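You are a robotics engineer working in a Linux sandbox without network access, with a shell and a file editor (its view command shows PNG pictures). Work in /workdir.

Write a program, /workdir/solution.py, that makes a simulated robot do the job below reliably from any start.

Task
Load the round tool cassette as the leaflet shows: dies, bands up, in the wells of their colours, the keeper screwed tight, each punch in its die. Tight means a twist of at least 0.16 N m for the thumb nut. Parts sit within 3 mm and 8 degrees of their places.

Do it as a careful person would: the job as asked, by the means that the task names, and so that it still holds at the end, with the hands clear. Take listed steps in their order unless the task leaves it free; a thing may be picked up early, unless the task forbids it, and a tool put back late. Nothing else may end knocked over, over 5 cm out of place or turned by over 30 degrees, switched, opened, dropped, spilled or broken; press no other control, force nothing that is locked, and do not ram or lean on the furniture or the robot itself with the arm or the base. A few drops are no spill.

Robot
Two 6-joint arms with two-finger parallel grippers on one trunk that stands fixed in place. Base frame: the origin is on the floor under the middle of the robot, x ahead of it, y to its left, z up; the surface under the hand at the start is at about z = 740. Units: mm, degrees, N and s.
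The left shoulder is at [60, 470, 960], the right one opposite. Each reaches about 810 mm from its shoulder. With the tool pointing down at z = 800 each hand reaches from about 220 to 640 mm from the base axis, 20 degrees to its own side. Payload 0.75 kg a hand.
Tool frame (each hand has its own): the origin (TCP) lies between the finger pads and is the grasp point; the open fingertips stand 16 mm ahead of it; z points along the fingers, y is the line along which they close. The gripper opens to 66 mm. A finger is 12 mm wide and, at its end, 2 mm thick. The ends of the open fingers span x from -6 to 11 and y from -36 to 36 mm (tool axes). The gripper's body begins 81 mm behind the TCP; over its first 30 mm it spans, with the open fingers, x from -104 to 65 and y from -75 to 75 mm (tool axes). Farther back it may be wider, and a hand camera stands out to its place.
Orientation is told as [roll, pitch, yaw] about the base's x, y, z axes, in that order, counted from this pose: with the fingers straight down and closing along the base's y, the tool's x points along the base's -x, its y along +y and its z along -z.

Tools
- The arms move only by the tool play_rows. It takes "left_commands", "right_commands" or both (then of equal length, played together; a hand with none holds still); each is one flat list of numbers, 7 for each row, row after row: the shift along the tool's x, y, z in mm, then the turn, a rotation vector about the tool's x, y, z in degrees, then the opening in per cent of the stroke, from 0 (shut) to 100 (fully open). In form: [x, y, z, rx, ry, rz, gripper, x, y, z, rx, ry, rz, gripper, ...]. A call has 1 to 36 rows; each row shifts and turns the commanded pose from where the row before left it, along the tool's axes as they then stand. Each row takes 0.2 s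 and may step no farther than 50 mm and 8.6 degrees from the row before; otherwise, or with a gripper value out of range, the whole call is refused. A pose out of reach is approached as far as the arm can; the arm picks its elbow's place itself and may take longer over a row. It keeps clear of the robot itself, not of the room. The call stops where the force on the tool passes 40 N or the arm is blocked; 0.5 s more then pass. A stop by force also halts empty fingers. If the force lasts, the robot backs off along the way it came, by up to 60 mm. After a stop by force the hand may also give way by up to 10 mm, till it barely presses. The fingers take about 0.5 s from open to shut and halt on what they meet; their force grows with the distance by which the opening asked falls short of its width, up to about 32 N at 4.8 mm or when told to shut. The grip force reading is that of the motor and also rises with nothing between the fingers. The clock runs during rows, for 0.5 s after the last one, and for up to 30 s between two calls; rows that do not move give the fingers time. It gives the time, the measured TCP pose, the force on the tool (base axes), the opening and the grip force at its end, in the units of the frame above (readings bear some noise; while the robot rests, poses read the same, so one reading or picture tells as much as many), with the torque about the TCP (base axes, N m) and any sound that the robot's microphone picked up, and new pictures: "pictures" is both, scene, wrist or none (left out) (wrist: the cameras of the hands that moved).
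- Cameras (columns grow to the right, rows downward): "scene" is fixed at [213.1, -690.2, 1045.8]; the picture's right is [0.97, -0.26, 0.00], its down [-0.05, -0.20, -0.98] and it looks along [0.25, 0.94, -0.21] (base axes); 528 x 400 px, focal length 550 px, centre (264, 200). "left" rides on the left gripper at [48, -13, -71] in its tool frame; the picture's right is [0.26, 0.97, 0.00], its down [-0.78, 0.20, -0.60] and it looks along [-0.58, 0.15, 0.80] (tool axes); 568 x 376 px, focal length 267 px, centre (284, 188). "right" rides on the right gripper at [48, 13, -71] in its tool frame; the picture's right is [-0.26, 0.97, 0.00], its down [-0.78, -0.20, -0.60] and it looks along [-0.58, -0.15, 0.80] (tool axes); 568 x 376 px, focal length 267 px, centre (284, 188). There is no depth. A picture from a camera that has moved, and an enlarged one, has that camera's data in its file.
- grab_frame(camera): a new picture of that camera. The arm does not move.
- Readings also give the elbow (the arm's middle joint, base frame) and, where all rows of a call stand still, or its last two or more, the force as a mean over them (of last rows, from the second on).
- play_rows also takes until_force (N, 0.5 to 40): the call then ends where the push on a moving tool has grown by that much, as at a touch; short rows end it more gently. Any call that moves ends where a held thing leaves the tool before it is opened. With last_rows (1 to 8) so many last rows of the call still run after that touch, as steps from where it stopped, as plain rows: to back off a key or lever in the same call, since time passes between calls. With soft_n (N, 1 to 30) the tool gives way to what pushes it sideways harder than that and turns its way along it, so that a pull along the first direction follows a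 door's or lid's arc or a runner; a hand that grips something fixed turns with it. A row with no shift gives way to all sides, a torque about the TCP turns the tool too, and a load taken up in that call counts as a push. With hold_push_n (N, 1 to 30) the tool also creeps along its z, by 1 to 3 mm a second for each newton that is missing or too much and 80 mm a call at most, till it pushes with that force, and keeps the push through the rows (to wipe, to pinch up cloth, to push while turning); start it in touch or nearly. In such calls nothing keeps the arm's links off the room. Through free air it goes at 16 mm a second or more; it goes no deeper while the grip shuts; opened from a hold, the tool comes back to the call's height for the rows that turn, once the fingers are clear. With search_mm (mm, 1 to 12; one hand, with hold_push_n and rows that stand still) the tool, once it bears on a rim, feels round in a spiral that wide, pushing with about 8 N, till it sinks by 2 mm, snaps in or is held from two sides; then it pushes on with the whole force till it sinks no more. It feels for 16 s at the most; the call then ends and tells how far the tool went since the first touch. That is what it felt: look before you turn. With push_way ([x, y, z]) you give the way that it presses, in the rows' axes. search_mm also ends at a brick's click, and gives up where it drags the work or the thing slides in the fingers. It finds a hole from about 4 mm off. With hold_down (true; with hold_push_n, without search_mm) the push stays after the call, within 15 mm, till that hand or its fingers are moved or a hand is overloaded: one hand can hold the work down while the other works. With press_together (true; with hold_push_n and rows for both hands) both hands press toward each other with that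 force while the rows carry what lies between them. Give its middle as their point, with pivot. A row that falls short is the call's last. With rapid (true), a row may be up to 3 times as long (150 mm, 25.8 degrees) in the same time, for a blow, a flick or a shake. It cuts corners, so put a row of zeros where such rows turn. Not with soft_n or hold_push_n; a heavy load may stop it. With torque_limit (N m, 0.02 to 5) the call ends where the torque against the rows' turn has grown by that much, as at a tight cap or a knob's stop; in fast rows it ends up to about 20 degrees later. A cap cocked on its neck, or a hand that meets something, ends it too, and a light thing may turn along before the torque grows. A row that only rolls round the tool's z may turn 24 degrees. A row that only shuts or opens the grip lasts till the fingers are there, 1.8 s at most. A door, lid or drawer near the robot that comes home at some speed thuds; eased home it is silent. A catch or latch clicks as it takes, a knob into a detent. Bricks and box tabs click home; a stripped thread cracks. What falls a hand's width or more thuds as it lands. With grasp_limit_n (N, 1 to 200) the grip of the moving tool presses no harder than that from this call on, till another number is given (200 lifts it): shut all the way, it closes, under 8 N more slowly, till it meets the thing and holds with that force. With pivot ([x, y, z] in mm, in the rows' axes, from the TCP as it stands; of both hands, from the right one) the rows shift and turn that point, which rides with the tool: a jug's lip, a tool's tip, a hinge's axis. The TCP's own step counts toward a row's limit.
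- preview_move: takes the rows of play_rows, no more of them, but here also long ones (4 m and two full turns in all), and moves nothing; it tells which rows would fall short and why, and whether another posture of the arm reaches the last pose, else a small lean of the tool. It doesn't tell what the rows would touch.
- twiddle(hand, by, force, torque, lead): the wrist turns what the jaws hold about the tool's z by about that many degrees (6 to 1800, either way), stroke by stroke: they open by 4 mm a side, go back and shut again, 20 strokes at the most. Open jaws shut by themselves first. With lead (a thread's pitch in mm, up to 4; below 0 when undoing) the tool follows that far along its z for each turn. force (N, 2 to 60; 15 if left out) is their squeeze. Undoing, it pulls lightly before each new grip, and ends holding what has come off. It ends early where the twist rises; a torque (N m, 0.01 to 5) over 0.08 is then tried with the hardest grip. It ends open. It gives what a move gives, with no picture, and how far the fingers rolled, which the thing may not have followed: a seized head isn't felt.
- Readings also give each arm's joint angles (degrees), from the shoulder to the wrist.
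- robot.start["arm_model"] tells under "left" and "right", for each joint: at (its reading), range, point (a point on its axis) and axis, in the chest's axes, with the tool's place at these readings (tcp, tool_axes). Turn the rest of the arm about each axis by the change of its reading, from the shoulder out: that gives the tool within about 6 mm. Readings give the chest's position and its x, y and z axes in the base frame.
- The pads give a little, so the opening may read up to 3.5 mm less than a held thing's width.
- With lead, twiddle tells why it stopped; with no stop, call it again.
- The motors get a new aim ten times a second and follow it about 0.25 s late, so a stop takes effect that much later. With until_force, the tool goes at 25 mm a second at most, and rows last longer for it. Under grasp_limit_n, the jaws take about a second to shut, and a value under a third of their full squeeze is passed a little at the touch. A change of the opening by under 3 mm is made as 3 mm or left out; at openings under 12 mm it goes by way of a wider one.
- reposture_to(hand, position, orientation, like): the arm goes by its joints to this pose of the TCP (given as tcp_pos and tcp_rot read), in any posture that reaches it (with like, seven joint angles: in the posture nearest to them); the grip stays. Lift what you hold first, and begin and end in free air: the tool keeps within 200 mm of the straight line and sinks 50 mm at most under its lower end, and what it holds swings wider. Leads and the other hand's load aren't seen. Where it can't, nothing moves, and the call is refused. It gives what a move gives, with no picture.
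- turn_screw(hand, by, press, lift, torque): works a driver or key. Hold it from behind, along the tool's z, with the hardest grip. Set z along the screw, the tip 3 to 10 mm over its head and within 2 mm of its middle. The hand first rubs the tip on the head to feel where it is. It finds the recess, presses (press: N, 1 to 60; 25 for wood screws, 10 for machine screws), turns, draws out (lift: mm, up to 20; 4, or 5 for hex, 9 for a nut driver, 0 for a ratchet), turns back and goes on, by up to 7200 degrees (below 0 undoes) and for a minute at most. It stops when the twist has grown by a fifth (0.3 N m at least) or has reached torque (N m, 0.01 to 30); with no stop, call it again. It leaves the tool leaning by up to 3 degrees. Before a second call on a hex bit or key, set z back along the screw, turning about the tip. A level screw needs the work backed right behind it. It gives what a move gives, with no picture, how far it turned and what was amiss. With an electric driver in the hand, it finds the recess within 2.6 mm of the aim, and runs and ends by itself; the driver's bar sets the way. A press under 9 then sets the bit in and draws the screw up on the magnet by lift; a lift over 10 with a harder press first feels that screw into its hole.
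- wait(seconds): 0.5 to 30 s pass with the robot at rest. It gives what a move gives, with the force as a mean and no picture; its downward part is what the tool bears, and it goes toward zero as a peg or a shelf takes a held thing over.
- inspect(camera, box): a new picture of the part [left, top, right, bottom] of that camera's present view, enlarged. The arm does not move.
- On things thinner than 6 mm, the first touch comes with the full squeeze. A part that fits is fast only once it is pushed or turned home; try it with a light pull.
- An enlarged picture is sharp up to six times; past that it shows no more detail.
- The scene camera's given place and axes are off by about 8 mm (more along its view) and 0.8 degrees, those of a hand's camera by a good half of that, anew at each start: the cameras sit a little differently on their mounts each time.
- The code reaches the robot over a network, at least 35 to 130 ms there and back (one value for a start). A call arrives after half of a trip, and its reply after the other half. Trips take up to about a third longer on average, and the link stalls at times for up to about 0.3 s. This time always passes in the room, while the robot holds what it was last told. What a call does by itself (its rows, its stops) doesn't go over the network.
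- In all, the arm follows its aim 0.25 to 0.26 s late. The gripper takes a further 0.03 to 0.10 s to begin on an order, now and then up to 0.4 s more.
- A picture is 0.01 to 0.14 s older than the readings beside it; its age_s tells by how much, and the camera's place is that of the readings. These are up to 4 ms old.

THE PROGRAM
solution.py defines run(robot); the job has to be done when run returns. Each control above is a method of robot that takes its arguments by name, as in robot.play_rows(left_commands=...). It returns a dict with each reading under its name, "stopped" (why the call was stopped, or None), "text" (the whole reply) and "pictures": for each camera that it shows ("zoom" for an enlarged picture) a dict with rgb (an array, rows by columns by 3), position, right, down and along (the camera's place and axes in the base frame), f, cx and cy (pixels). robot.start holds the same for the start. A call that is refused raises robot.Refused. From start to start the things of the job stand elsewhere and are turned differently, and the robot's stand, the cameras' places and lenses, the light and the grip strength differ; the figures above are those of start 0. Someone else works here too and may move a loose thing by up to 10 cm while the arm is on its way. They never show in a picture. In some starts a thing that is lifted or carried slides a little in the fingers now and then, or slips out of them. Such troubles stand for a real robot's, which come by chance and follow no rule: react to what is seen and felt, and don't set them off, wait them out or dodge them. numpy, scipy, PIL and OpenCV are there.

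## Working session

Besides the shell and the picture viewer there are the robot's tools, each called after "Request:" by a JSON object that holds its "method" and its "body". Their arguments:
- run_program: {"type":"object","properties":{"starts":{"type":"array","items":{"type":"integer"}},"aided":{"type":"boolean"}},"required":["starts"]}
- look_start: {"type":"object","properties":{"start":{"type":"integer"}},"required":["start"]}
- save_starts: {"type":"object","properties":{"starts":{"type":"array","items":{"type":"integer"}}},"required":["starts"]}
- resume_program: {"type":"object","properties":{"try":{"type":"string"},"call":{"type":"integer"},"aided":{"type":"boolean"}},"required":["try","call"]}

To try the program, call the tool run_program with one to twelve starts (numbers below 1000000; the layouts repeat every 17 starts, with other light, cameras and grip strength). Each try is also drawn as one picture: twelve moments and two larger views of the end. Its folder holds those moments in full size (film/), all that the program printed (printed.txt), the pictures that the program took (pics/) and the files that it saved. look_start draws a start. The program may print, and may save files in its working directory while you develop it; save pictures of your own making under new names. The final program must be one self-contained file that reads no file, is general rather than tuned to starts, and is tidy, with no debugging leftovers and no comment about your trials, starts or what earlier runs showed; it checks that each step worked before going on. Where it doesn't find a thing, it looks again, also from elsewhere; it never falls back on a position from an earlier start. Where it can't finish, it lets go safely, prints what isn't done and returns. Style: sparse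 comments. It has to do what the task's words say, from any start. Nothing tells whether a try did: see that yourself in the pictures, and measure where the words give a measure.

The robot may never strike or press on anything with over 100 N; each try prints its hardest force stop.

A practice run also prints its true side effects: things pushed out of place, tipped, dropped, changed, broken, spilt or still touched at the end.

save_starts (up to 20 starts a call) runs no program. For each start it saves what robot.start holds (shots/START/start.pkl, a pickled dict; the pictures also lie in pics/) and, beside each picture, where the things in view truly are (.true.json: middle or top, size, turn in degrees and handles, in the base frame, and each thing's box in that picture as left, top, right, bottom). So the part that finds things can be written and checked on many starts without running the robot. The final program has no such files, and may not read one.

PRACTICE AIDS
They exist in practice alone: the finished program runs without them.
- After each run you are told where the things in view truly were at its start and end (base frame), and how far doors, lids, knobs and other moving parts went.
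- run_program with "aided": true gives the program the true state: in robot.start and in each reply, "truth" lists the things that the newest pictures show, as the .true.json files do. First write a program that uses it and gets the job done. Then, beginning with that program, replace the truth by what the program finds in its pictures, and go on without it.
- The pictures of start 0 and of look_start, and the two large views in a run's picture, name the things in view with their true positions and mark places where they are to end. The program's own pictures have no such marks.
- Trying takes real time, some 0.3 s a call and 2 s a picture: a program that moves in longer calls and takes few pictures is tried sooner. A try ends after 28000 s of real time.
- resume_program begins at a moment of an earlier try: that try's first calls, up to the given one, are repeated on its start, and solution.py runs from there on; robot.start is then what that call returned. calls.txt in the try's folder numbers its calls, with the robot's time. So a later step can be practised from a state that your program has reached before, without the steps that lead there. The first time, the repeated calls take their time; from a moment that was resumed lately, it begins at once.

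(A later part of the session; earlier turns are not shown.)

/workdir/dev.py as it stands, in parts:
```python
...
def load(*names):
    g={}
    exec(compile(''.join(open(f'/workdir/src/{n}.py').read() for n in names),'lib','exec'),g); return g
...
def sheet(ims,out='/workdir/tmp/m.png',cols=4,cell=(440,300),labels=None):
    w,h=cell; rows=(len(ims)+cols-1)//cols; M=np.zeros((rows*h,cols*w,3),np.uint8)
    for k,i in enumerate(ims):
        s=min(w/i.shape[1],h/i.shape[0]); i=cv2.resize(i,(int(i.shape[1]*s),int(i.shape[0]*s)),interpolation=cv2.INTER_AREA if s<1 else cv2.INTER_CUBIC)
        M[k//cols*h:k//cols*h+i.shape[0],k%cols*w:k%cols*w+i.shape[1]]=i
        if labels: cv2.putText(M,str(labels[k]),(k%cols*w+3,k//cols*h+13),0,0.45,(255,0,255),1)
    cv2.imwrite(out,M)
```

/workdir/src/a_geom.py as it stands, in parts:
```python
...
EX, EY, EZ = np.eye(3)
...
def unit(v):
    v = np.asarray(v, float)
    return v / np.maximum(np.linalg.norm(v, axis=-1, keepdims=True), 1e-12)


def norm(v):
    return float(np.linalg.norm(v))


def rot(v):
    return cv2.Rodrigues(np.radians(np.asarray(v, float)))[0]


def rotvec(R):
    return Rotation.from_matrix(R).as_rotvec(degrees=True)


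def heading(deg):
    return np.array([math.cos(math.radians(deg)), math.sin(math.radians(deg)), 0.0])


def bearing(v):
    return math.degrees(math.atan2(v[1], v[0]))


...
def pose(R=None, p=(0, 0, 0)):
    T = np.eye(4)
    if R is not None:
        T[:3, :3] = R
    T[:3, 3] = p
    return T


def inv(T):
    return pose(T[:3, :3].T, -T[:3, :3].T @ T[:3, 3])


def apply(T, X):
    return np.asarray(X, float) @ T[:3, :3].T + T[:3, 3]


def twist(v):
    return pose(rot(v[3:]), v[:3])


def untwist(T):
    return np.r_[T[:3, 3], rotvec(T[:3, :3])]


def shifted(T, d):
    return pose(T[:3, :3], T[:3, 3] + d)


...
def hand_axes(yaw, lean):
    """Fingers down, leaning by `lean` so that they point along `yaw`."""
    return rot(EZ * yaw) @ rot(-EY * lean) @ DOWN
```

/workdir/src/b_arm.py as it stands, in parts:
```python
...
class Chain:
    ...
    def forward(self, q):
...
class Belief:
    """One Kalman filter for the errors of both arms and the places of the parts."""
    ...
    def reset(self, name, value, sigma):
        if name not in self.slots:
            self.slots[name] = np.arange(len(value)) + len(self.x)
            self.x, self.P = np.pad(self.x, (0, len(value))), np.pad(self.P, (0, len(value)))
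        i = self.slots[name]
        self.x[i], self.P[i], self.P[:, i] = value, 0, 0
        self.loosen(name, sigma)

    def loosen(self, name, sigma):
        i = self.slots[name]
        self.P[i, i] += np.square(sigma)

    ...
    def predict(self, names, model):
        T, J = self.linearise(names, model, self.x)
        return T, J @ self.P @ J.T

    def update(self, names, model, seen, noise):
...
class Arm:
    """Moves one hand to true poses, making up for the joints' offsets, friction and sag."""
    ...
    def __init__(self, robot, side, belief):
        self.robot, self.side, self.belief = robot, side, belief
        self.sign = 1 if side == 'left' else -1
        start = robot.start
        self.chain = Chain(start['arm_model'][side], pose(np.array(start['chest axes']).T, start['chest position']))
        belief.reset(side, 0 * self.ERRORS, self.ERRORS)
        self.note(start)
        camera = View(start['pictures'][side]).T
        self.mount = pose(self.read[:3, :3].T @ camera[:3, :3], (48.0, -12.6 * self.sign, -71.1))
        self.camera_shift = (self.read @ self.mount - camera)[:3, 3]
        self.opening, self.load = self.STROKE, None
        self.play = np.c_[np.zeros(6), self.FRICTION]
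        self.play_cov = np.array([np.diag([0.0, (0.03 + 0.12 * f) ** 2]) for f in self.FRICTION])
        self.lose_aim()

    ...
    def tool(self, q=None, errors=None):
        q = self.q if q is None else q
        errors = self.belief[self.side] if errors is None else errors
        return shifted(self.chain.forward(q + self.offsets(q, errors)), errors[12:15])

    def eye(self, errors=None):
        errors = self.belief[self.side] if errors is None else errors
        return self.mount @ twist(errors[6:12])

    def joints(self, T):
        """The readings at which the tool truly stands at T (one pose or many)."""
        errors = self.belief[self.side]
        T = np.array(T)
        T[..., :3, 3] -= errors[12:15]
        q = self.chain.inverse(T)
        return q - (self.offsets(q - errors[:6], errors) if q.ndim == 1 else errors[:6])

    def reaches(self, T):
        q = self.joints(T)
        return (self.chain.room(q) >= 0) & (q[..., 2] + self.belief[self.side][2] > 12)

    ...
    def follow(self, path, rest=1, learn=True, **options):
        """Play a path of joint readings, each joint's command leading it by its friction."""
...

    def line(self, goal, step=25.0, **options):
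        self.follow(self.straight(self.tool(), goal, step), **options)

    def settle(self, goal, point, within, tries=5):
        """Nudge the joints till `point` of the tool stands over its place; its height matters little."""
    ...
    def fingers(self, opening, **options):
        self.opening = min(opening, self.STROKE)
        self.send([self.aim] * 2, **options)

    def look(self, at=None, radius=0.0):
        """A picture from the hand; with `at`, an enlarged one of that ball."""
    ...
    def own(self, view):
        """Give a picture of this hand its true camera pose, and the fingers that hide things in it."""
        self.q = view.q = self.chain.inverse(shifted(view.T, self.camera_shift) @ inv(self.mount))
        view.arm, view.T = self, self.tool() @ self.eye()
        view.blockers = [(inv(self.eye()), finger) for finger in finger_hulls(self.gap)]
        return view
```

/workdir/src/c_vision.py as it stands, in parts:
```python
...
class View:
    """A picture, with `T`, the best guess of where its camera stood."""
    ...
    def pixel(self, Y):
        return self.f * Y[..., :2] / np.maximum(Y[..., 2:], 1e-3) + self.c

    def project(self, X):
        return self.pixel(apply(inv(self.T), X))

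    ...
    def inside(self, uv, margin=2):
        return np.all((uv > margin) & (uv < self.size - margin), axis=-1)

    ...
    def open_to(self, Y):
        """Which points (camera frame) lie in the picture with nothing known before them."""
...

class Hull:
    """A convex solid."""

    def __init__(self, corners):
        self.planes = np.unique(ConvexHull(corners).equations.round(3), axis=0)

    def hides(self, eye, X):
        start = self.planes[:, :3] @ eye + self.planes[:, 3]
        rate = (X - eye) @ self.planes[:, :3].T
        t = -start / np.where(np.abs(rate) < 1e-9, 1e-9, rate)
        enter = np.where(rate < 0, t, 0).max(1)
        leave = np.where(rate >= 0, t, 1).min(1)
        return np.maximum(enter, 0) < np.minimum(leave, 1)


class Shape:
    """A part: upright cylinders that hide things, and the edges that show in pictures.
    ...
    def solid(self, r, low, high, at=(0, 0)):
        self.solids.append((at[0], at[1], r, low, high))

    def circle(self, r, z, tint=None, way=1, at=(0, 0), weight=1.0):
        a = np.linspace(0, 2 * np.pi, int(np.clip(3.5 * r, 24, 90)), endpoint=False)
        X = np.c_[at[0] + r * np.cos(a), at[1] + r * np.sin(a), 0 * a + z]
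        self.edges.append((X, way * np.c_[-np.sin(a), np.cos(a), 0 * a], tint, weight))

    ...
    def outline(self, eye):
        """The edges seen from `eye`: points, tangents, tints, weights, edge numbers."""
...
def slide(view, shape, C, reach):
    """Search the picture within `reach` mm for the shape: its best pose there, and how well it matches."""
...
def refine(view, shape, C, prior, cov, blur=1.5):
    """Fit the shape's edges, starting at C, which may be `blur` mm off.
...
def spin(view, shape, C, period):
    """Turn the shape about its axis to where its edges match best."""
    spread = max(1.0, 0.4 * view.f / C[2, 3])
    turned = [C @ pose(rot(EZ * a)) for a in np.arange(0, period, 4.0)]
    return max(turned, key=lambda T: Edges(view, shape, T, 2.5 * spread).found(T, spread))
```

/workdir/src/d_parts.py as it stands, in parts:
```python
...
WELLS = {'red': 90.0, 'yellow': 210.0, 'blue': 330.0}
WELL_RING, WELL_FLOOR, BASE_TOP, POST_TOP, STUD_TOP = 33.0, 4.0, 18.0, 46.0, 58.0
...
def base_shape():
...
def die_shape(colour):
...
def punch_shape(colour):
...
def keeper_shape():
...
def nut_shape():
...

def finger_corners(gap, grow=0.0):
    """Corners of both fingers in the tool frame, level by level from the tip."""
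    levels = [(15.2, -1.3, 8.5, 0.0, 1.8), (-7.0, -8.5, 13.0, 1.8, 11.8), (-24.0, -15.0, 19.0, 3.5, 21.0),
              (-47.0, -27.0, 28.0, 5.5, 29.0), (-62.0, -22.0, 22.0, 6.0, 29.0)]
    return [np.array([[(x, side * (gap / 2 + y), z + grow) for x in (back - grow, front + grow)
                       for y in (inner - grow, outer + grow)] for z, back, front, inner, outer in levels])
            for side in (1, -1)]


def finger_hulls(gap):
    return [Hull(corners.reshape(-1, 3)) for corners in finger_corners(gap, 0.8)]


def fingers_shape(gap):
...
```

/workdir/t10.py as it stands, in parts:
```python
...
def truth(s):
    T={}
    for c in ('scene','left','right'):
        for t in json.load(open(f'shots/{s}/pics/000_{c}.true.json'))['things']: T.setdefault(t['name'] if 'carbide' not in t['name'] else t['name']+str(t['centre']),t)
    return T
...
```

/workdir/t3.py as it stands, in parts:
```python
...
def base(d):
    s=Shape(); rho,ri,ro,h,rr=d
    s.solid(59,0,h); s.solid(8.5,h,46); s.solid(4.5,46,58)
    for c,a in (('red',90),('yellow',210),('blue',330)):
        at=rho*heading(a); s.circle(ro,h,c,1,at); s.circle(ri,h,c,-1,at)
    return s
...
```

View /workdir/tmp/m.png

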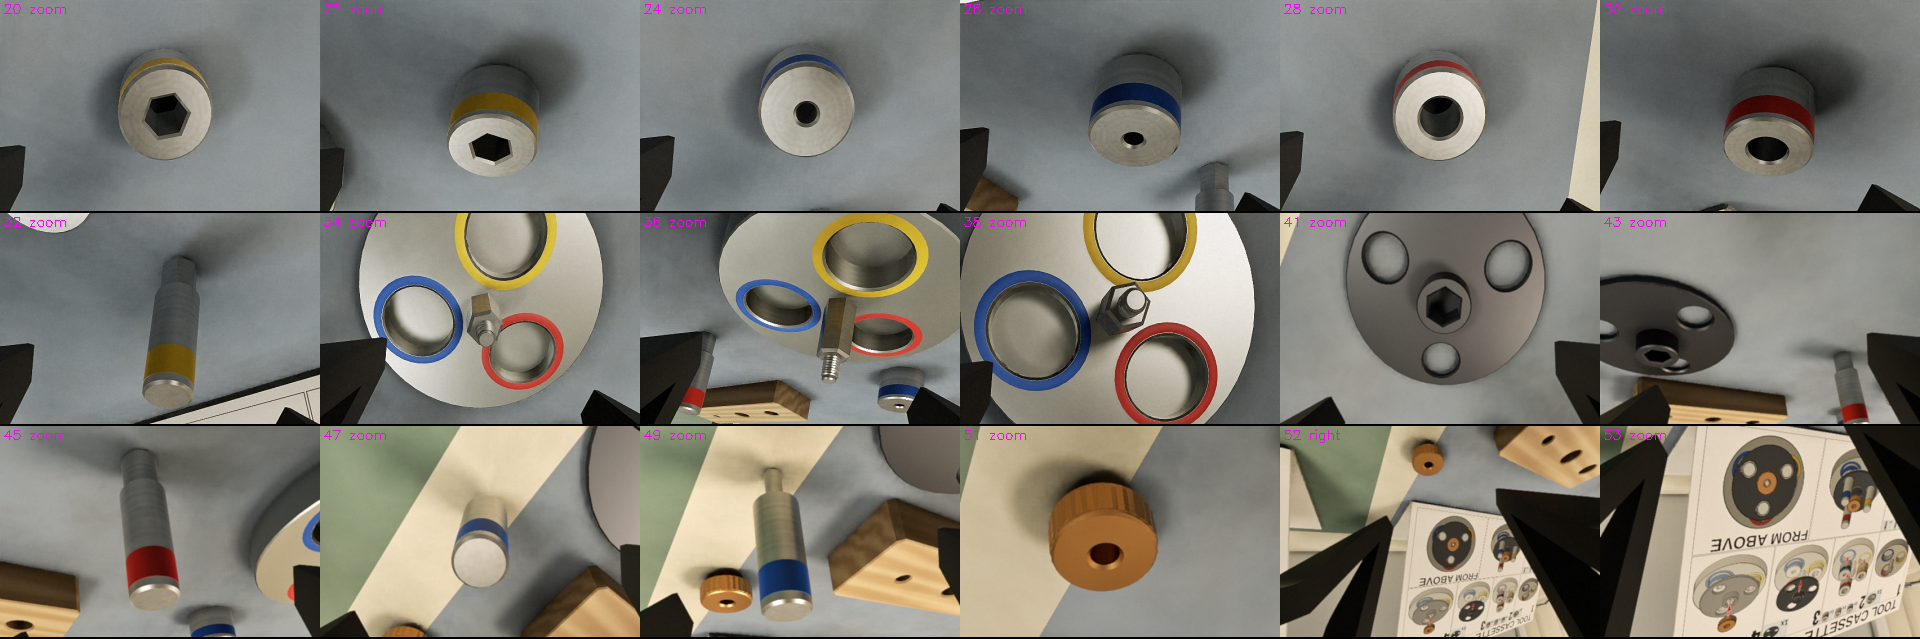

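```bash
cd /workdir && cat > src/e_world.py <<'E'
# ---------------------------------------------------------------- the table

TABLE = 740.0
PAD = np.array([3.0, 0.0, 10.0])


class Part:
    """A thing on the table or in a hand. Its frame stands on its foot, with z along its axis."""

    # radius, height, height and width of the grip, height of its foot in the cassette, of its mouth
    SIZES = {'base': (60.0, 58.0, 52.0, 8.0, 0.0, 0.0), 'die': (17.0, 26.0, 22.5, 34.0, 4.0, 18.0),
             'keeper': (49.0, 17.0, 14.5, 26.0, 30.0, 46.0), 'nut': (15.0, 16.0, 11.0, 30.0, 47.0, 58.0),
             'punch': (9.0, 62.0, 48.0, 18.0, 14.0, 30.0), 'stand': (78.0, 24.0, 0.0, 0.0, 0.0, 0.0)}

    def __init__(self, belief, kind, shape, colour=None):
        self.belief, self.kind, self.shape, self.colour = belief, kind, shape, colour
        self.name = f'{colour} {kind}' if colour else kind
        self.radius, self.height, self.hold, self.width, self.seat_z, self.mouth_z = self.SIZES[kind]
        self.period = {'base': 360.0, 'keeper': 120.0, 'stand': 180.0}.get(kind, 60.0 if colour == 'yellow' else 0.0)
        self.pitch, self.state = 0, 'lost'

    def rest(self, pitch):
        """How the part lies on the table: upright (0), on its side (90) or on its head (180)."""
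        lift = {0: 0.0, 90: self.radius, 180: self.height}[abs(pitch)]
        return pose(rot(EY * pitch), lift * EZ)

    def model(self, place):
        return pose(rot(EZ * place[3]), place[:3]) @ self.rest(self.pitch)

    @property
    def T(self):
        return self.model(self.belief[self.name])

    @property
    def middle(self):
        return apply(self.T, self.height / 2 * EZ)

    def put(self, at, yaw, pitch, sigma, turn_sigma=60.0):
        self.pitch, self.state = pitch, 'loose'
        self.belief.reset(self.name, [at[0], at[1], TABLE, yaw], [sigma, sigma, 1.0, turn_sigma])

    def blocks(self, T=None):
        """Rounded boxes that cover it: x, y, yaw, half length, half width, radius, top."""
        T = self.T if T is None else T
        if self.kind == 'stand':
            return [(T[0, 3], T[1, 3], bearing(T[:3, 0]), 73.0, 28.0, 2.0, T[2, 3] + self.height)]
        if abs(T[2, 2]) < 0.5:
            x, y, z = apply(T, self.height / 2 * EZ)
            return [(x, y, bearing(T[:3, 2]), self.height / 2, self.radius, 0.0, z + self.radius)]
        ends = [(r, apply(T, [(x, y, low - 0.8), (x, y, high + 0.8)])) for x, y, r, low, high in self.shape.solids]
        return [(*end[0, :2], 0.0, 0.0, 0.0, r, end[:, 2].max()) for r, end in ends]

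    def skin(self):
        return np.array([r * heading(a) + z * EZ for _, _, r, low, high in self.shape.solids
                         for z in (low, high) for a in np.arange(0, 360, 360 // int(4 + r / 2))])


def hand_skin(gap):
    """Points all over the underside of the hand, in the tool frame."""
    points = []
    for corners in finger_corners(gap):
        corners = np.concatenate([corners, (corners[:, :2] + corners[:, 2:]) / 2], axis=1)
        for low, high, n in zip(corners, corners[1:], (4, 2, 2, 1)):
            points += [low + (high - low) * k / n for k in range(n)]
    for back, front, side, z in ((-25, 22, 77, -78), (35, 62, 27, -69), (35, 65, 27, -92), (-106, -40, 27, -93),
                                 (-108, -106, 27, -148)):
        x, y = np.meshgrid(np.linspace(back, front, 2 + (front - back) // 25), np.linspace(-side, side, side // 7 + 1))
        points.append(np.c_[x.ravel(), y.ravel(), np.full(x.size, z)])
    return np.vstack(points)


def clearance(poses, points, blocks, wall):
    """For each pose, how far the points stay off the table, the blocks and the leaning leaflet."""
    X = (points @ np.swapaxes(poses[..., :3, :3], -1, -2) + poses[..., None, :3, 3]).astype(np.float32)
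    x, y, z = X[..., 0], X[..., 1], X[..., 2]
    gap = np.minimum(z - TABLE, 0.9 * (wall + 0.45 * (z - TABLE) - x))
    low, high = X.reshape(-1, 3).min(0) - 30, X.reshape(-1, 3).max(0) + 30
    for bx, by, yaw, length, width, radius, top in blocks:
        span = length + width + radius
        if top < low[2] or bx + span < low[0] or bx - span > high[0] or by + span < low[1] or by - span > high[1]:
            continue
        c, s = np.float32(heading(yaw)[:2])
        dx, dy = x - np.float32(bx), y - np.float32(by)
        along, across = np.abs(c * dx + s * dy) - np.float32(length), np.abs(c * dy - s * dx) - np.float32(width)
        aside = np.hypot(np.maximum(along, 0), np.maximum(across, 0)) - np.float32(radius)
        gap = np.minimum(gap, np.maximum(aside, z - np.float32(top)))
    return (gap - 0.06 * np.linalg.norm(points - PAD, axis=1)).min(-1)


def grip_pose(at, yaw, lean):
    R = hand_axes(yaw, lean)
    return pose(R, at - R @ PAD)


def above(T, height):
    """A pose higher up, and so far back that a leaning hand still sees where it is going."""
    z = T[..., :3, 2]
    lean = np.arcsin(np.clip(-T[..., 2, 0], -1, 1))
    T = np.array(T)
    T[..., :3, 3] += height * (EZ - unit(z * (1, 1, 0)) * np.tan(np.maximum(lean - 0.25, 0))[..., None])
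    return T


E
python3 - <<'E'
import re
p='/workdir/src/b_arm.py'; s=open(p).read()
s=s.replace("""        self.opening, self.load = self.STROKE, None
""","""        self.gains = white_balance(View(start['pictures'][side]))
        self.opening, self.load, self.grasp = self.STROKE, None, None
""")
open(p,'w').write(s)
p='/workdir/src/c_vision.py'; s=open(p).read()
s=s.replace('''class Hull:''','''def white_balance(view):
    """Gains that give the mat in the middle of the table its plain bluish grey."""
    x, y = np.meshgrid(np.arange(300, 560, 6.0), np.arange(-60, 240, 6.0))
    uv = view.project(np.c_[x.ravel(), y.ravel(), np.full(x.size, TABLE)])
    u, v = uv[view.inside(uv)].astype(int).T
    pixels = view.smooth[v, u]
    pixels = pixels[pixels.mean(1) > 50]
    if len(pixels) < 30:
        return np.ones(3)
    return np.array([0.93, 0.99, 1.08]) / np.median(pixels / pixels.mean(1, keepdims=True), axis=0)


class Hull:''')
open(p,'w').write(s)
E
cat > t12.py <<'E'
from dev import *
globals().update(load('a_geom','b_arm','c_vision','d_parts','e_world'))
ims=[]
for s in range(12):
    st=pickle.load(open(f'shots/{s}/start.pkl','rb'))
    for side in ('left','right'):
        v=View(st['pictures'][side]); g=white_balance(v); print(s,side,g,end='; ')
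        ims.append(np.clip(v.rgb*g,0,255).astype(np.uint8)[...,::-1])
sheet(ims,cols=6,cell=(320,213))
print(len(hand_skin(30)))
E
python3 t12.py
```

```text
0 left [0.95 0.98 1.07]; 0 right [0.91 0.98 1.12]; 1 left [0.96 0.97 1.06]; 1 right [0.96 0.96 1.07]; 2 left [0.98 0.98 1.04]; 2 right [0.98 0.98 1.04]; 3 left [1.02 0.98 1.01]; 3 right [0.99 0.98 1.03]; 4 left [0.97 0.98 1.05]; 4 right [0.98 0.98 1.04]; 5 left [1.04 0.98 0.98]; 5 right [1.02 0.99 0.99]; 6 left [0.95 0.99 1.06]; 6 right [0.96 0.98 1.06]; 7 left [1.   0.99 1.01]; 7 right [0.99 0.99 1.02]; 8 left [0.98 0.99 1.03]; 8 right [0.98 0.98 1.04]; 9 left [0.96 0.98 1.05]; 9 right [0.95 0.99 1.06]; 10 left [0.98 0.98 1.04]; 10 right [1.   0.99 1.01]; 11 left [0.97 0.99 1.03]; 11 right [0.96 0.99 1.05]; 192
```

View /workdir/tmp/m.png

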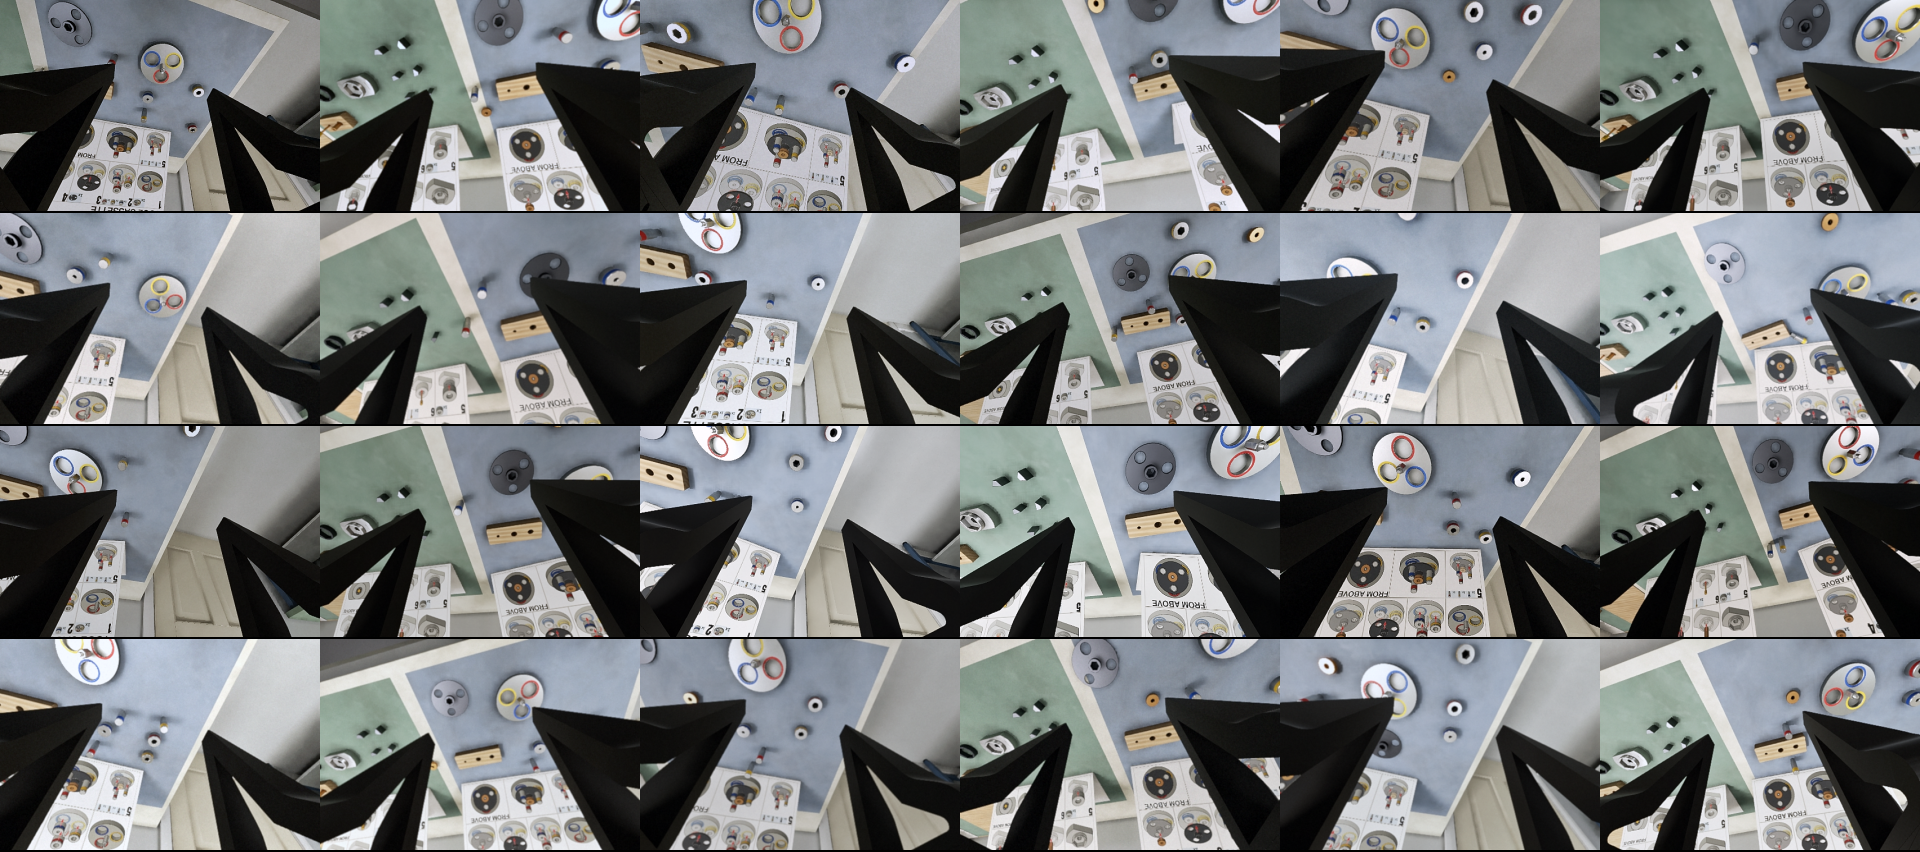

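```bash
cd /workdir && cat > src/f_bench.py <<'E'
# ---------------------------------------------------------------- seeing and moving

FIT_NOISE = np.diag(np.square([0.12, 0.12, 0.15, 0.12, 0.12, 0.2]))
LOOSE = np.diag(np.square([15, 15, 8, 2.5, 2.5, 30]))


def noise_of(info):
    return np.linalg.inv(info + np.diag([1e-4] * 3 + [1e-5] * 3)) + FIT_NOISE


class Bench:
    """The two arms, the parts, and the ways to look at them and to move among them."""

    def __init__(self, robot):
        self.robot, self.belief = robot, Belief()
        self.arms = [Arm(robot, side, self.belief) for side in ('left', 'right')]
        part = lambda *args: Part(self.belief, *args)
        self.base, self.stand = part('base', base_shape()), part('stand', stand_shape())
        self.keeper, self.nut = part('keeper', keeper_shape()), part('nut', nut_shape())
        self.dies = {c: part('die', die_shape(c), c) for c in WELLS}
        self.punches = {c: part('punch', punch_shape(c), c) for c in WELLS}
        self.parts = [self.base, self.stand, self.keeper, *self.dies.values(), self.nut, *self.punches.values()]

    def seat(self, part):
        """The part's place in the frame of the base."""
        at = WELL_RING * heading(WELLS[part.colour]) if part.colour else np.zeros(3)
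        return pose(None, at + part.seat_z * EZ)

    def where(self, part):
        return self.base.T @ self.seat(part) if part.state == 'seated' else part.T

    def blocks(self, *without):
        return [block for part in self.parts if part.state in ('loose', 'seated') and part not in without
                for block in part.blocks(self.where(part))]

    def wall(self):
        """The leaflet stands behind all parts."""
        return max([570.0] + [p.middle[0] + p.radius + 5 for p in self.parts if p.state == 'loose' and p.kind != 'stand'])

    def skin(self, arm):
        points = hand_skin(arm.gap)
        return np.vstack([points, apply(arm.grasp, arm.load.skin())]) if arm.load else points

    def sight(self, view, *without):
        """Tell the view which known things may hide others."""
        arm = view.arm
        view.blockers = [(inv(arm.eye()), finger) for finger in finger_hulls(arm.gap)]
        view.blockers += [(inv(view.T) @ self.where(p), p.shape) for p in self.parts
                          if p.state in ('loose', 'seated') and p not in without]
        if arm.load and arm.load not in without:
            view.blockers.append((inv(arm.eye()) @ arm.grasp, arm.load.shape))
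        return view

    def find_camera(self, arm, view):
        """Where the camera sits on the hand, from how it sees the fingers."""
        view.blockers = []
        model = lambda errors: inv(arm.eye(errors))
        prior, cov = self.belief.predict([arm.side], model)
        shape = fingers_shape(arm.gap)
        C = slide(view, shape, prior, 3 * math.sqrt(cov[0, 0] + cov[1, 1]) + 1)[0]
        C, info, score = refine(view, shape, C, prior, 4 * cov + FIT_NOISE, 2.0)
        if score > 0.4:
            self.belief.update([arm.side], model, C, noise_of(info))
        log('camera', arm.side, round(score, 2), self.belief[arm.side][6:12])

    def in_camera(self, view, part):
        arm = view.arm
        return [arm.side, part.name], lambda errors, place: inv(arm.tool(view.q, errors) @ arm.eye(errors)) @ part.model(place)

    def fit(self, view, part, reach):
        """Match the part near where it is expected; tell the filter if it is there."""
        names, model = self.in_camera(view, part)
        prior, cov = self.belief.predict(names, model)
        self.sight(view, part)
        C = slide(view, part.shape, prior, reach)[0]
        C, info, score = refine(view, part.shape, C, C, LOOSE)
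        if part.period and cov[5, 5] > 8 ** 2:
            C = spin(view, part.shape, C, part.period)
            C, info, score = refine(view, part.shape, C, C, LOOSE, 0.8)
            self.belief.x[self.belief.slots[part.name][3]] += untwist(inv(prior) @ C)[5] * (part.pitch == 0)
            prior = self.belief.predict(names, model)[0]
        miss = untwist(inv(C) @ prior)
        surprise = math.sqrt(miss @ np.linalg.solve(cov + noise_of(info), miss))
        log('fit', part.name, round(score, 2), 'miss', miss, 'surprise', round(surprise, 1)); dump(view, part.shape, C)
        if score < 0.45:
            return False
        if surprise > 5:
            self.belief.loosen(part.name, [norm(miss[:3]), norm(miss[:3]), 0, abs(miss[5])])
        self.belief.update(names, model, C, noise_of(info))
        return True

    def observe(self, arm, part, slack=6.0):
        view = View(self.robot.start['pictures'][arm.side])
        view.arm, view.q = arm, arm.q
        cov = self.belief.predict(*self.in_camera(view, part))[1]
        reach = min(3 * math.sqrt(np.linalg.eigvalsh(cov[:3, :3])[-1]) + slack, 60.0)
        return self.fit(arm.look(part.middle, math.hypot(part.radius, part.height / 2) + reach), part, reach)

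    def weigh_up(self, arm, view=None):
        """Measure how the held part sits in the fingers. False if it is not there."""
        part = arm.load
        view = view or arm.look(apply(arm.tool() @ arm.grasp, part.height / 2 * EZ), math.hypot(part.radius, part.height / 2) + 6)
        view.blockers = [(inv(arm.eye()), finger) for finger in finger_hulls(arm.gap)]
        prior = inv(arm.eye()) @ arm.grasp
        about = pose(None, part.hold * EZ) @ pose(arm.grasp[:3, :3].T)
        spread = np.array([untwist(about @ twist(0.01 * row) @ inv(about)) / 0.01 for row in np.diag([3, 0.6, 3, 1.0, 6, 1.0])])
        C, info, score = refine(view, part.shape, prior, prior, spread.T @ spread + np.diag([0, 0, 0, 0, 0, 9.0]), 2.5)
        log('held', part.name, round(score, 2), untwist(inv(prior) @ C), 'gap', arm.gap); dump(view, part.shape, C)
        if score > 0.4:
            arm.grasp = arm.eye() @ C
        return score > 0.4

    def travel(self, arm, goal):
        """Rise clear, swing over by the joints and come down to the goal."""
        blocks, skin, wall = self.blocks(), self.skin(arm), self.wall()
        now, best = arm.tool(), None
        for level in (0, 110, 150, 200, 260):
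            ends = []
            for T in (now, goal):
                rise = max(TABLE + level - T[2, 3], 0)
                inward = unit((arm.chain.shoulder - T[:3, 3]) * (1, 1, 0))
                tops = [shifted(T, rise * EZ + k * rise * inward) for k in (0, 0.15, 0.4, 0.8)]
                ends.append(next((top for top in tops if arm.joints(top)[2] > min(25, arm.joints(T)[2] - 0.1)), tops[-1]))
            corners = np.array([arm.q] + [arm.joints(T) for T in (*ends, goal)])
            path = arm.sweep(corners)
            poses = np.array([arm.tool(q) for q in path])
            gaps = clearance(poses, skin, blocks, wall)
            near = np.minimum(*(np.linalg.norm(poses[:, :3, 3] - T[:3, 3], axis=1) for T in (now, goal)))
            room = (gaps - np.minimum(min(gaps[0], gaps[-1]) - 3 + 0.2 * near, 22)).min()
            if best is None or room > best[0]:
                best = room, path
            if room >= 0:
                break
        arm.follow(best[1], rest=2)


E
python3 - <<'E'
p='/workdir/src/b_arm.py'; s=open(p).read()
s=s.replace('''    def line(self, goal''','''    def sweep(self, corners):
        """A path through these joint readings that starts and ends gently."""
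        fine = np.vstack([np.linspace(a, b, 20, endpoint=False) for a, b in zip(corners, corners[1:])] + [corners[-1]])
        T = self.chain.forward(fine)
        shift = np.linalg.norm(np.diff(T[:, :3, 3], axis=0), axis=1)
        turn = np.linalg.norm(rotvec(T[1:, :3, :3] @ np.swapaxes(T[:-1, :3, :3], 1, 2)), axis=1)
        rows = np.r_[0, np.cumsum(np.maximum(np.maximum(shift / 40, turn / 7.8), 1e-6))]
        speed = np.r_[0.4, np.ones(max(math.ceil(rows[-1] - 1.2), 0)), 0.6, 0.2]
        at = np.cumsum(speed) / speed.sum() * rows[-1]
        return list(np.array([np.interp(at, rows, joint) for joint in fine.T]).T)

    def line(self, goal''')
s=s.replace("""        view.blockers = [(inv(self.eye()), finger) for finger in finger_hulls(self.gap)]
""","")
s=s.replace('''        """Give a picture of this hand its true camera pose, and the fingers that hide things in it."""''','''        """Give a picture from this hand its true camera pose."""''')
open(p,'w').write(s)
p='/workdir/src/d_parts.py'; s=open(p).read()
s=s.replace('''def finger_corners''','''def stand_shape():
    s = Shape()
    for x in range(-48, 49, 24):
        s.solid(25.0, 0.0, 23.0, (x, 0))
    top = [(73, -28, 24), (73, 28, 24), (-73, 28, 24), (-73, -28, 24)]
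    for a, b in zip(top, top[1:] + top[:1]):
        s.line(a, b)
    return s


def finger_corners''')
open(p,'w').write(s)
E
cat > src/rec.py <<'E'
import pickle, time
np.set_printoptions(precision=2, suppress=True, linewidth=200)
LOG = open('log.txt', 'w'); DUMPS = [0]; REC = [None]
def log(*a):
    print(f'[{REC[0].n if REC[0] else 0}]', *a, file=LOG, flush=True)
def dump(view, shape, C):
    im = np.clip(view.rgb, 0, 255).astype(np.uint8)[..., ::-1].copy()
    X = shape.outline(inv(C)[:3, 3])[0]; Y = apply(C, X)
    for u, o in zip(view.pixel(Y), view.open_to(Y)):
        if np.abs(u).max() < 3000: cv2.circle(im, (int((u[0] - .5) * 16), int((u[1] - .5) * 16)), 16, (0, 255, 0) if o else (255, 0, 255), -1, cv2.LINE_AA, 4)
    DUMPS[0] += 1; cv2.imwrite(f'fit_{REC[0].n:03d}_{DUMPS[0]:03d}.jpg', im)
class Recorder:
    def __init__(s, robot):
        s._r = robot; s.start = robot.start; s.Refused = robot.Refused; s.f = open('log.pkl', 'wb'); s.n = 0; REC[0] = s; s.truth = {}
        s.put('start', {}, robot.start)
    def put(s, name, kw, r):
        r = dict(r)
        for t in r.get('truth') or (): s.truth[t['name']] = t
        if r.get('pictures'):
            r['pictures'] = {k: dict(v, rgb=cv2.imencode('.png', np.ascontiguousarray(v['rgb']))[1]) for k, v in r['pictures'].items()}
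        pickle.dump((name, kw, r), s.f); s.f.flush()
    def __getattr__(s, name):
        def call(**kw):
            r = getattr(s._r, name)(**kw); s.n += 1; s.put(name, kw, r); return r
        return call
def truth_name(p, T):
    for n in T:
        if (p.kind in n.split()[-1:] or (p.kind == 'keeper' and 'keeper' in n)) and (not p.colour or p.colour in n): return n
def from_truth(b, robot):
    for p in b.parts:
        n = truth_name(p, robot.truth)
        if n and robot.truth[n]['tilt'] < 10: p.put(robot.truth[n]['centre'], robot.truth[n]['yaw'], 0, 3.0, 3.0)


E
cat > exp.py <<'E'
def run(robot):
    robot = Recorder(robot)
    b = Bench(robot); from_truth(b, robot)
    L, R = b.arms
    b.find_camera(L, L.own(View(robot.start['pictures']['left'], L.gains)))
    b.travel(R, pose(hand_axes(20, 0), [330, -330, 1000]))
    L.fingers(24); L.fingers(24)
    b.find_camera(L, L.look(apply(L.tool(), [3, 0, 0]), 36))
    def err(arm, goal, pt): return apply(goal, pt) - apply(arm.tool(), pt)
    for colour, lean in (('blue', 10), ('yellow', 0), ('red', 25)):
        p = b.dies[colour]
        yaw = bearing(p.middle - L.chain.shoulder)
        G = lambda: grip_pose(apply(p.T, p.hold * EZ), yaw, lean)
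        L.opening = p.width + 22
        b.travel(L, above(G(), 100)); b.observe(L, p)
        L.line(above(G(), 30)); b.observe(L, p)
        L.line(G(), 15); log('at grasp', err(L, G(), PAD)); L.settle(G(), PAD, 1.0); log('settled', err(L, G(), PAD))
        L.fingers(0); L.fingers(0)
        L.load, L.grasp, p.state = p, inv(L.tool()) @ p.T, 'held'
        log('shut', err(L, G(), PAD), L.gap)
        L.line(above(G(), 60)); b.weigh_up(L)
        # choose place yaw
        def goal(y):
            T = b.base.T @ b.seat(p)
            return T @ pose(rot(EZ * y)) @ inv(L.grasp)
        ys = np.arange(0, 360, 10.0); Ts = np.array([goal(y) for y in ys])
        gap = clearance(Ts, hand_skin(L.gap), [k for k in b.blocks() if k[5] < 50], b.wall())
        q = L.joints(Ts); cost = np.abs(q[:, 5]) / 90 + np.abs(q[:, 3]) / 60 + 100 * ~L.reaches(Ts) + np.maximum(5 - gap, 0)
        y = ys[cost.argmin()]; log('place', y, gap[cost.argmin()], q[cost.argmin()])
        foot = L.grasp[:3, 3]
        b.travel(L, above(goal(y), 80)); b.observe(L, b.base)
        L.line(shifted(goal(y), 32 * EZ)); b.observe(L, b.base); b.weigh_up(L); foot = L.grasp[:3, 3]
        H = shifted(goal(y), 19 * EZ)
        L.line(H, 8); log('hover', err(L, H, foot))
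        for k in range(4):
            L.settle(H, foot, 0.4, 1); log(' nudge', err(L, H, foot))
        b.observe(L, b.base); H = shifted(goal(y), 19 * EZ); log(' seen', err(L, H, foot))
        L.line(shifted(goal(y), -4 * EZ), 5, learn=False); log('in', err(L, goal(y), foot), L.reply['left_force'])
        L.fingers(p.width + 8); L.load, p.state = None, 'seated'
        log('open', err(L, goal(y), foot))
        L.line(shifted(L.tool(), 50 * EZ)); robot.grab_frame(camera='left')
        log('truth', robot.truth[truth_name(p, robot.truth)], robot.truth['cassette base'], b.where(p)[:3, 3])
        log('errors', b.belief['left'], 'play', L.play.T)
E
cat > build.sh <<'E'
#!/bin/sh
cd /workdir; cat src/a_geom.py src/b_arm.py src/c_vision.py src/d_parts.py src/e_world.py src/f_bench.py $(ls src/[g-q]_*.py 2>/dev/null) src/rec.py ${1:-exp.py} > solution.py; python3 -m py_compile solution.py; rm -rf __pycache__
E
chmod +x build.sh; ./build.sh
```

```text
(no output)
```

Request:
{"method": "run_program", "body": {"starts": [0], "aided": true}}

```text
start 0: the program ran to its end; ended at 85 s after 72 calls; force stops 0; side effects: none; picture: runs/008_start0/film.png
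truly, at the start (base frame, mm): cassette base middle [383.0, 162.0, 769.0], turned -79.0 degrees; red upsetting die middle [601.0, 350.0, 753.0], turned -82.0 degrees; red upsetting punch middle [398.0, 34.0, 771.0], turned -154.0 degrees; yellow hexagon die middle [434.0, 295.0, 753.0], turned 125.0 degrees; yellow hexagon punch middle [566.0, 153.0, 771.0], turned -117.0 degrees; blue piercing die middle [502.0, 150.0, 753.0], turned -172.0 degrees; blue piercing punch middle [492.0, -163.0, 771.0], turned 17.0 degrees; keeper disc middle [351.0, -77.0, 748.0], turned -176.0 degrees; thumb nut middle [580.0, -153.0, 748.0], turned 156.0 degrees; punch stand middle [510.0, -35.0, 752.0], turned -90.0 degrees; carbide segment middle [345.0, -287.0, 754.0], turned 110.0 degrees; carbide segment middle [410.0, -287.0, 754.0], turned -110.0 degrees; carbide segment middle [475.0, -287.0, 754.0], turned 40.0 degrees; carbide segment middle [345.0, -345.0, 754.0], turned -10.0 degrees; carbide segment middle [410.0, -345.0, 754.0], turned 10.0 degrees; carbide segment middle [475.0, -345.0, 754.0], turned 175.0 degrees
truly, at the end (base frame, mm): cassette base middle [383.0, 162.0, 769.0], turned -78.0 degrees; red upsetting die middle [416.0, 168.0, 759.0], turned -60.0 degrees; red upsetting punch middle [398.0, 34.0, 771.0], turned -154.0 degrees; yellow hexagon die middle [361.0, 186.0, 759.0], turned 107.0 degrees; yellow hexagon punch middle [566.0, 153.0, 771.0], turned -117.0 degrees; blue piercing die middle [373.0, 131.0, 759.0], turned 131.0 degrees; blue piercing punch middle [492.0, -163.0, 771.0], turned 17.0 degrees; keeper disc middle [351.0, -77.0, 748.0], turned -176.0 degrees; thumb nut middle [580.0, -153.0, 748.0], turned 156.0 degrees; punch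 stand middle [510.0, -35.0, 752.0], turned -90.0 degrees; carbide segment middle [345.0, -345.0, 754.0], turned -10.0 degrees; carbide segment middle [345.0, -287.0, 754.0], turned 110.0 degrees; carbide segment middle [410.0, -345.0, 754.0], turned 10.0 degrees; carbide segment middle [410.0, -287.0, 754.0], turned -110.0 degrees; carbide segment middle [475.0, -345.0, 754.0], turned 175.0 degrees; carbide segment middle [475.0, -287.0, 754.0], turned 40.0 degrees
```

```bash
cd /workdir; cat $(ls -d runs/* | tail -1)/log.txt
```

```text
[0] camera left 0.86 [-2.3   0.5  -4.11 -0.06  0.08 -0.12]
[4] camera left 0.86 [-2.52  0.38 -4.25 -0.15  0.2  -0.15]
[6] fit blue die 0.69 miss [-5.75  0.34 -1.28 -1.32  2.63  7.47] surprise 1.5
[8] fit blue die 0.37 miss [-1.82 -0.31 -5.31 -0.47 -1.01 15.15] surprise 2.9
[9] at grasp [ 0.88 -0.7  -0.39]
[10] settled [ 0.2  -0.09  1.49]
[12] shut [0.34 0.11 1.63] 33.3
[14] held blue die 0.72 [ 1.01 -0.6   3.9   0.37  0.3  -0.  ] gap 33.3
[14] place 210.0 5.588498769292032 [-43.23  46.48  86.14 -13.68  42.83  55.79]
[16] fit base 0.84 miss [ 0.69 -1.59 -3.4  -0.25  0.28  1.71] surprise 1.8
[18] fit base 0.84 miss [ 0.01 -0.02 -0.06 -0.23  0.03 -0.13] surprise 1.2
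[19] held blue die 0.8 [-0.02  0.01 -0.08  0.04  0.06 -0.01] gap 33.3
[20] hover [ 0.39  0.42 -0.07]
[21]  nudge [-0.69 -1.41  1.37]
[22]  nudge [-0.55  0.91 -0.7 ]
[23]  nudge [ 0.8  -0.46 -0.35]
[24]  nudge [-1.73  0.7  -1.72]
[25] fit base 0.83 miss [-0.2   0.15 -0.33 -0.06  0.05 -0.05] surprise 1.8
[25]  seen [-1.69  0.59 -2.07]
[26] in [-0.29  0.35 -2.5 ] [-5.9, 7.5, 15.8]
[27] open [-0.42  0.31 -2.71]
[29] truth {'name': 'blue piercing die', 'centre': [373.0, 131.0, 759.0], 'size': [34.0, 34.0, 26.0], 'yaw': 131.0, 'tilt': 0, 'foot_top_z': [746.0, 772.0]} {'name': 'cassette base', 'centre': [383.0, 162.0, 769.0], 'size': [120.0, 120.0, 58.0], 'yaw': -78.0, 'tilt': 0, 'foot_top_z': [740.0, 798.0]} [372.79 131.61 744.86]
[29] errors [-1.22  0.13  0.02  3.01 -0.81 -1.58 -2.53  0.27 -4.23 -0.21  0.21 -0.16 -0.73  0.03 -2.17  0.    0.02  0.03  0.01  0.    0.  ] play [[-0.08 -0.45  0.01  0.2  -0.18 -0.29]
 [ 0.12  1.19  0.37  0.09  0.27  0.16]]
[31] fit yellow die 0.61 miss [ 0.29  1.51 -0.97 -0.01 -0.16 -2.88] surprise 1.0
[33] fit yellow die 0.6 miss [ 0.3  -0.28  0.15 -0.09  0.01  2.9 ] surprise 2.0
[34] at grasp [ 0.19  2.09 -0.3 ]
[36] settled [-0.09 -0.41  1.01]
[38] shut [ 0.02 -0.63  1.21] 33.3
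[40] held yellow die 0.65 [ 0.09 -0.56 -0.3  -0.08  0.16  1.2 ] gap 33.3
[40] place 190.0 11.258722118873052 [-41.76  41.54  92.59  -2.81  46.77  -0.66]
[42] fit base 0.82 miss [-0.14  1.27 -0.04  0.06  0.02 -0.45] surprise 2.2
[44] fit base 0.8 miss [-0.1  -0.29  0.19 -0.12 -0.02 -0.24] surprise 1.6
[45] held yellow die 0.62 [-0.01 -0.05 -0.02  0.01 -0.04  1.67] gap 33.3
[46] hover [-0.79 -0.42 -0.66]
[47]  nudge [ 0.35 -0.16  0.25]
[47]  nudge [ 0.35 -0.16  0.25]
[47]  nudge [ 0.35 -0.16  0.25]
[47]  nudge [ 0.35 -0.16  0.25]
[48] fit base 0.8 miss [-0.09  0.05  0.17  0.03  0.05 -0.19] surprise 1.2
[48]  seen [0.43 0.01 0.22]
[49] in [-0.17  0.55 -1.92] [-1.7, 0.6, 16.2]
[50] open [ 1.36 -0.75  3.2 ]
[52] truth {'name': 'yellow hexagon die', 'centre': [361.0, 186.0, 759.0], 'size': [34.0, 34.0, 26.0], 'yaw': 107.0, 'tilt': 0, 'foot_top_z': [746.0, 772.0]} {'name': 'cassette base', 'centre': [383.0, 162.0, 769.0], 'size': [120.0, 120.0, 58.0], 'yaw': -78.0, 'tilt': 0, 'foot_top_z': [740.0, 798.0]} [361.32 187.49 744.63]
[52] errors [-1.18  0.12  0.15  2.92 -0.86 -1.74 -2.7   0.3  -4.18 -0.19  0.32 -0.13 -0.72 -0.06 -1.98  0.    0.01  0.03  0.05  0.03  0.  ] play [[ 0.01 -0.37 -0.06  0.35 -0.06 -0.36]
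 [ 0.12  1.15  0.34  0.08  0.24  0.14]]
[54] fit red die 0.73 miss [-1.07 -1.04 -0.48  0.02  0.09  9.39] surprise 2.2
[56] fit red die 0.71 miss [-0.39  1.04 -1.32 -0.17  0.17  0.42] surprise 2.5
[57] at grasp [-0.73  0.43 -0.36]
[57] settled [-0.73  0.43 -0.36]
[59] shut [-1.87  0.63 -0.6 ] 33.3
[61] held red die 0.74 [ 0.5   1.13  0.02  0.3  -0.24  0.  ] gap 33.3
[61] place 10.0 9.387395558842814 [-47.94  43.65  93.17  35.43  36.24 -86.29]
[63] fit base 0.74 miss [-0.11 -0.16  0.27 -0.22  0.01 -0.15] surprise 1.4
[65] fit base 0.61 miss [-0.19 -0.12  0.26  0.08  0.15  0.05] surprise 1.7
[66] held red die 0.71 [-0.06 -0.08 -0.07 -0.07  0.08  0.01] gap 33.3
[67] hover [ 0.34  0.16 -0.91]
[67]  nudge [ 0.34  0.16 -0.91]
[67]  nudge [ 0.34  0.16 -0.91]
[67]  nudge [ 0.34  0.16 -0.91]
[67]  nudge [ 0.34  0.16 -0.91]
[68] fit base 0.63 miss [-0.11  0.22  0.    0.07 -0.01 -0.15] surprise 1.4
[68]  seen [ 0.22  0.06 -0.8 ]
[69] in [-0.54  0.22 -1.85] [-5.8, 2.4, 15.9]
[70] open [-0.39  0.27 -1.96]
[72] truth {'name': 'red upsetting die', 'centre': [416.0, 168.0, 759.0], 'size': [34.0, 34.0, 26.0], 'yaw': -60.0, 'tilt': 0, 'foot_top_z': [746.0, 772.0]} {'name': 'cassette base', 'centre': [383.0, 162.0, 769.0], 'size': [120.0, 120.0, 58.0], 'yaw': -78.0, 'tilt': 0, 'foot_top_z': [740.0, 798.0]} [415.52 169.54 744.58]
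[72] errors [-1.02  0.13  0.22  2.83 -0.9  -1.56 -2.8   0.33 -4.13 -0.18  0.38 -0.12 -1.03 -0.42 -1.58  0.    0.02  0.03  0.05  0.01  0.  ] play [[ 0.   -0.46  0.05  0.11 -0.04  0.04]
 [ 0.12  1.14  0.33  0.13  0.25  0.21]]
```

```bash
cd /workdir && cat > fits.py <<'E'
import sys
from dev import *
d=sorted(glob.glob(f'/workdir/runs/{sys.argv[1]}*'))[0]
lo,hi=(int(sys.argv[2]),int(sys.argv[3])) if len(sys.argv)>3 else (0,9999)
fs=[f for f in sorted(glob.glob(d+'/fit_*.jpg')) if lo<=int(os.path.basename(f).split('_')[1])<=hi]
cols=int(sys.argv[4]) if len(sys.argv)>4 else 6
w=min(1920//cols,640)
sheet([cv2.imread(f) for f in fs],cols=cols,cell=(w,int(w*.8)),labels=[os.path.basename(f)[4:-4] for f in fs])
E
python3 fits.py 008; ls runs/008_start0 | head -8; tail -5 runs/008_start0/calls.txt | cut -c1-200
```

```text
calls.txt
film
film.png
fit_006_001.jpg
fit_008_002.jpg
fit_014_003.jpg
fit_016_004.jpg
fit_018_005.jpg
68 78.1 s inspect
69 80.7 s play_rows
70 82.8 s play_rows
71 84.4 s play_rows
72 84.5 s grab_frame
```

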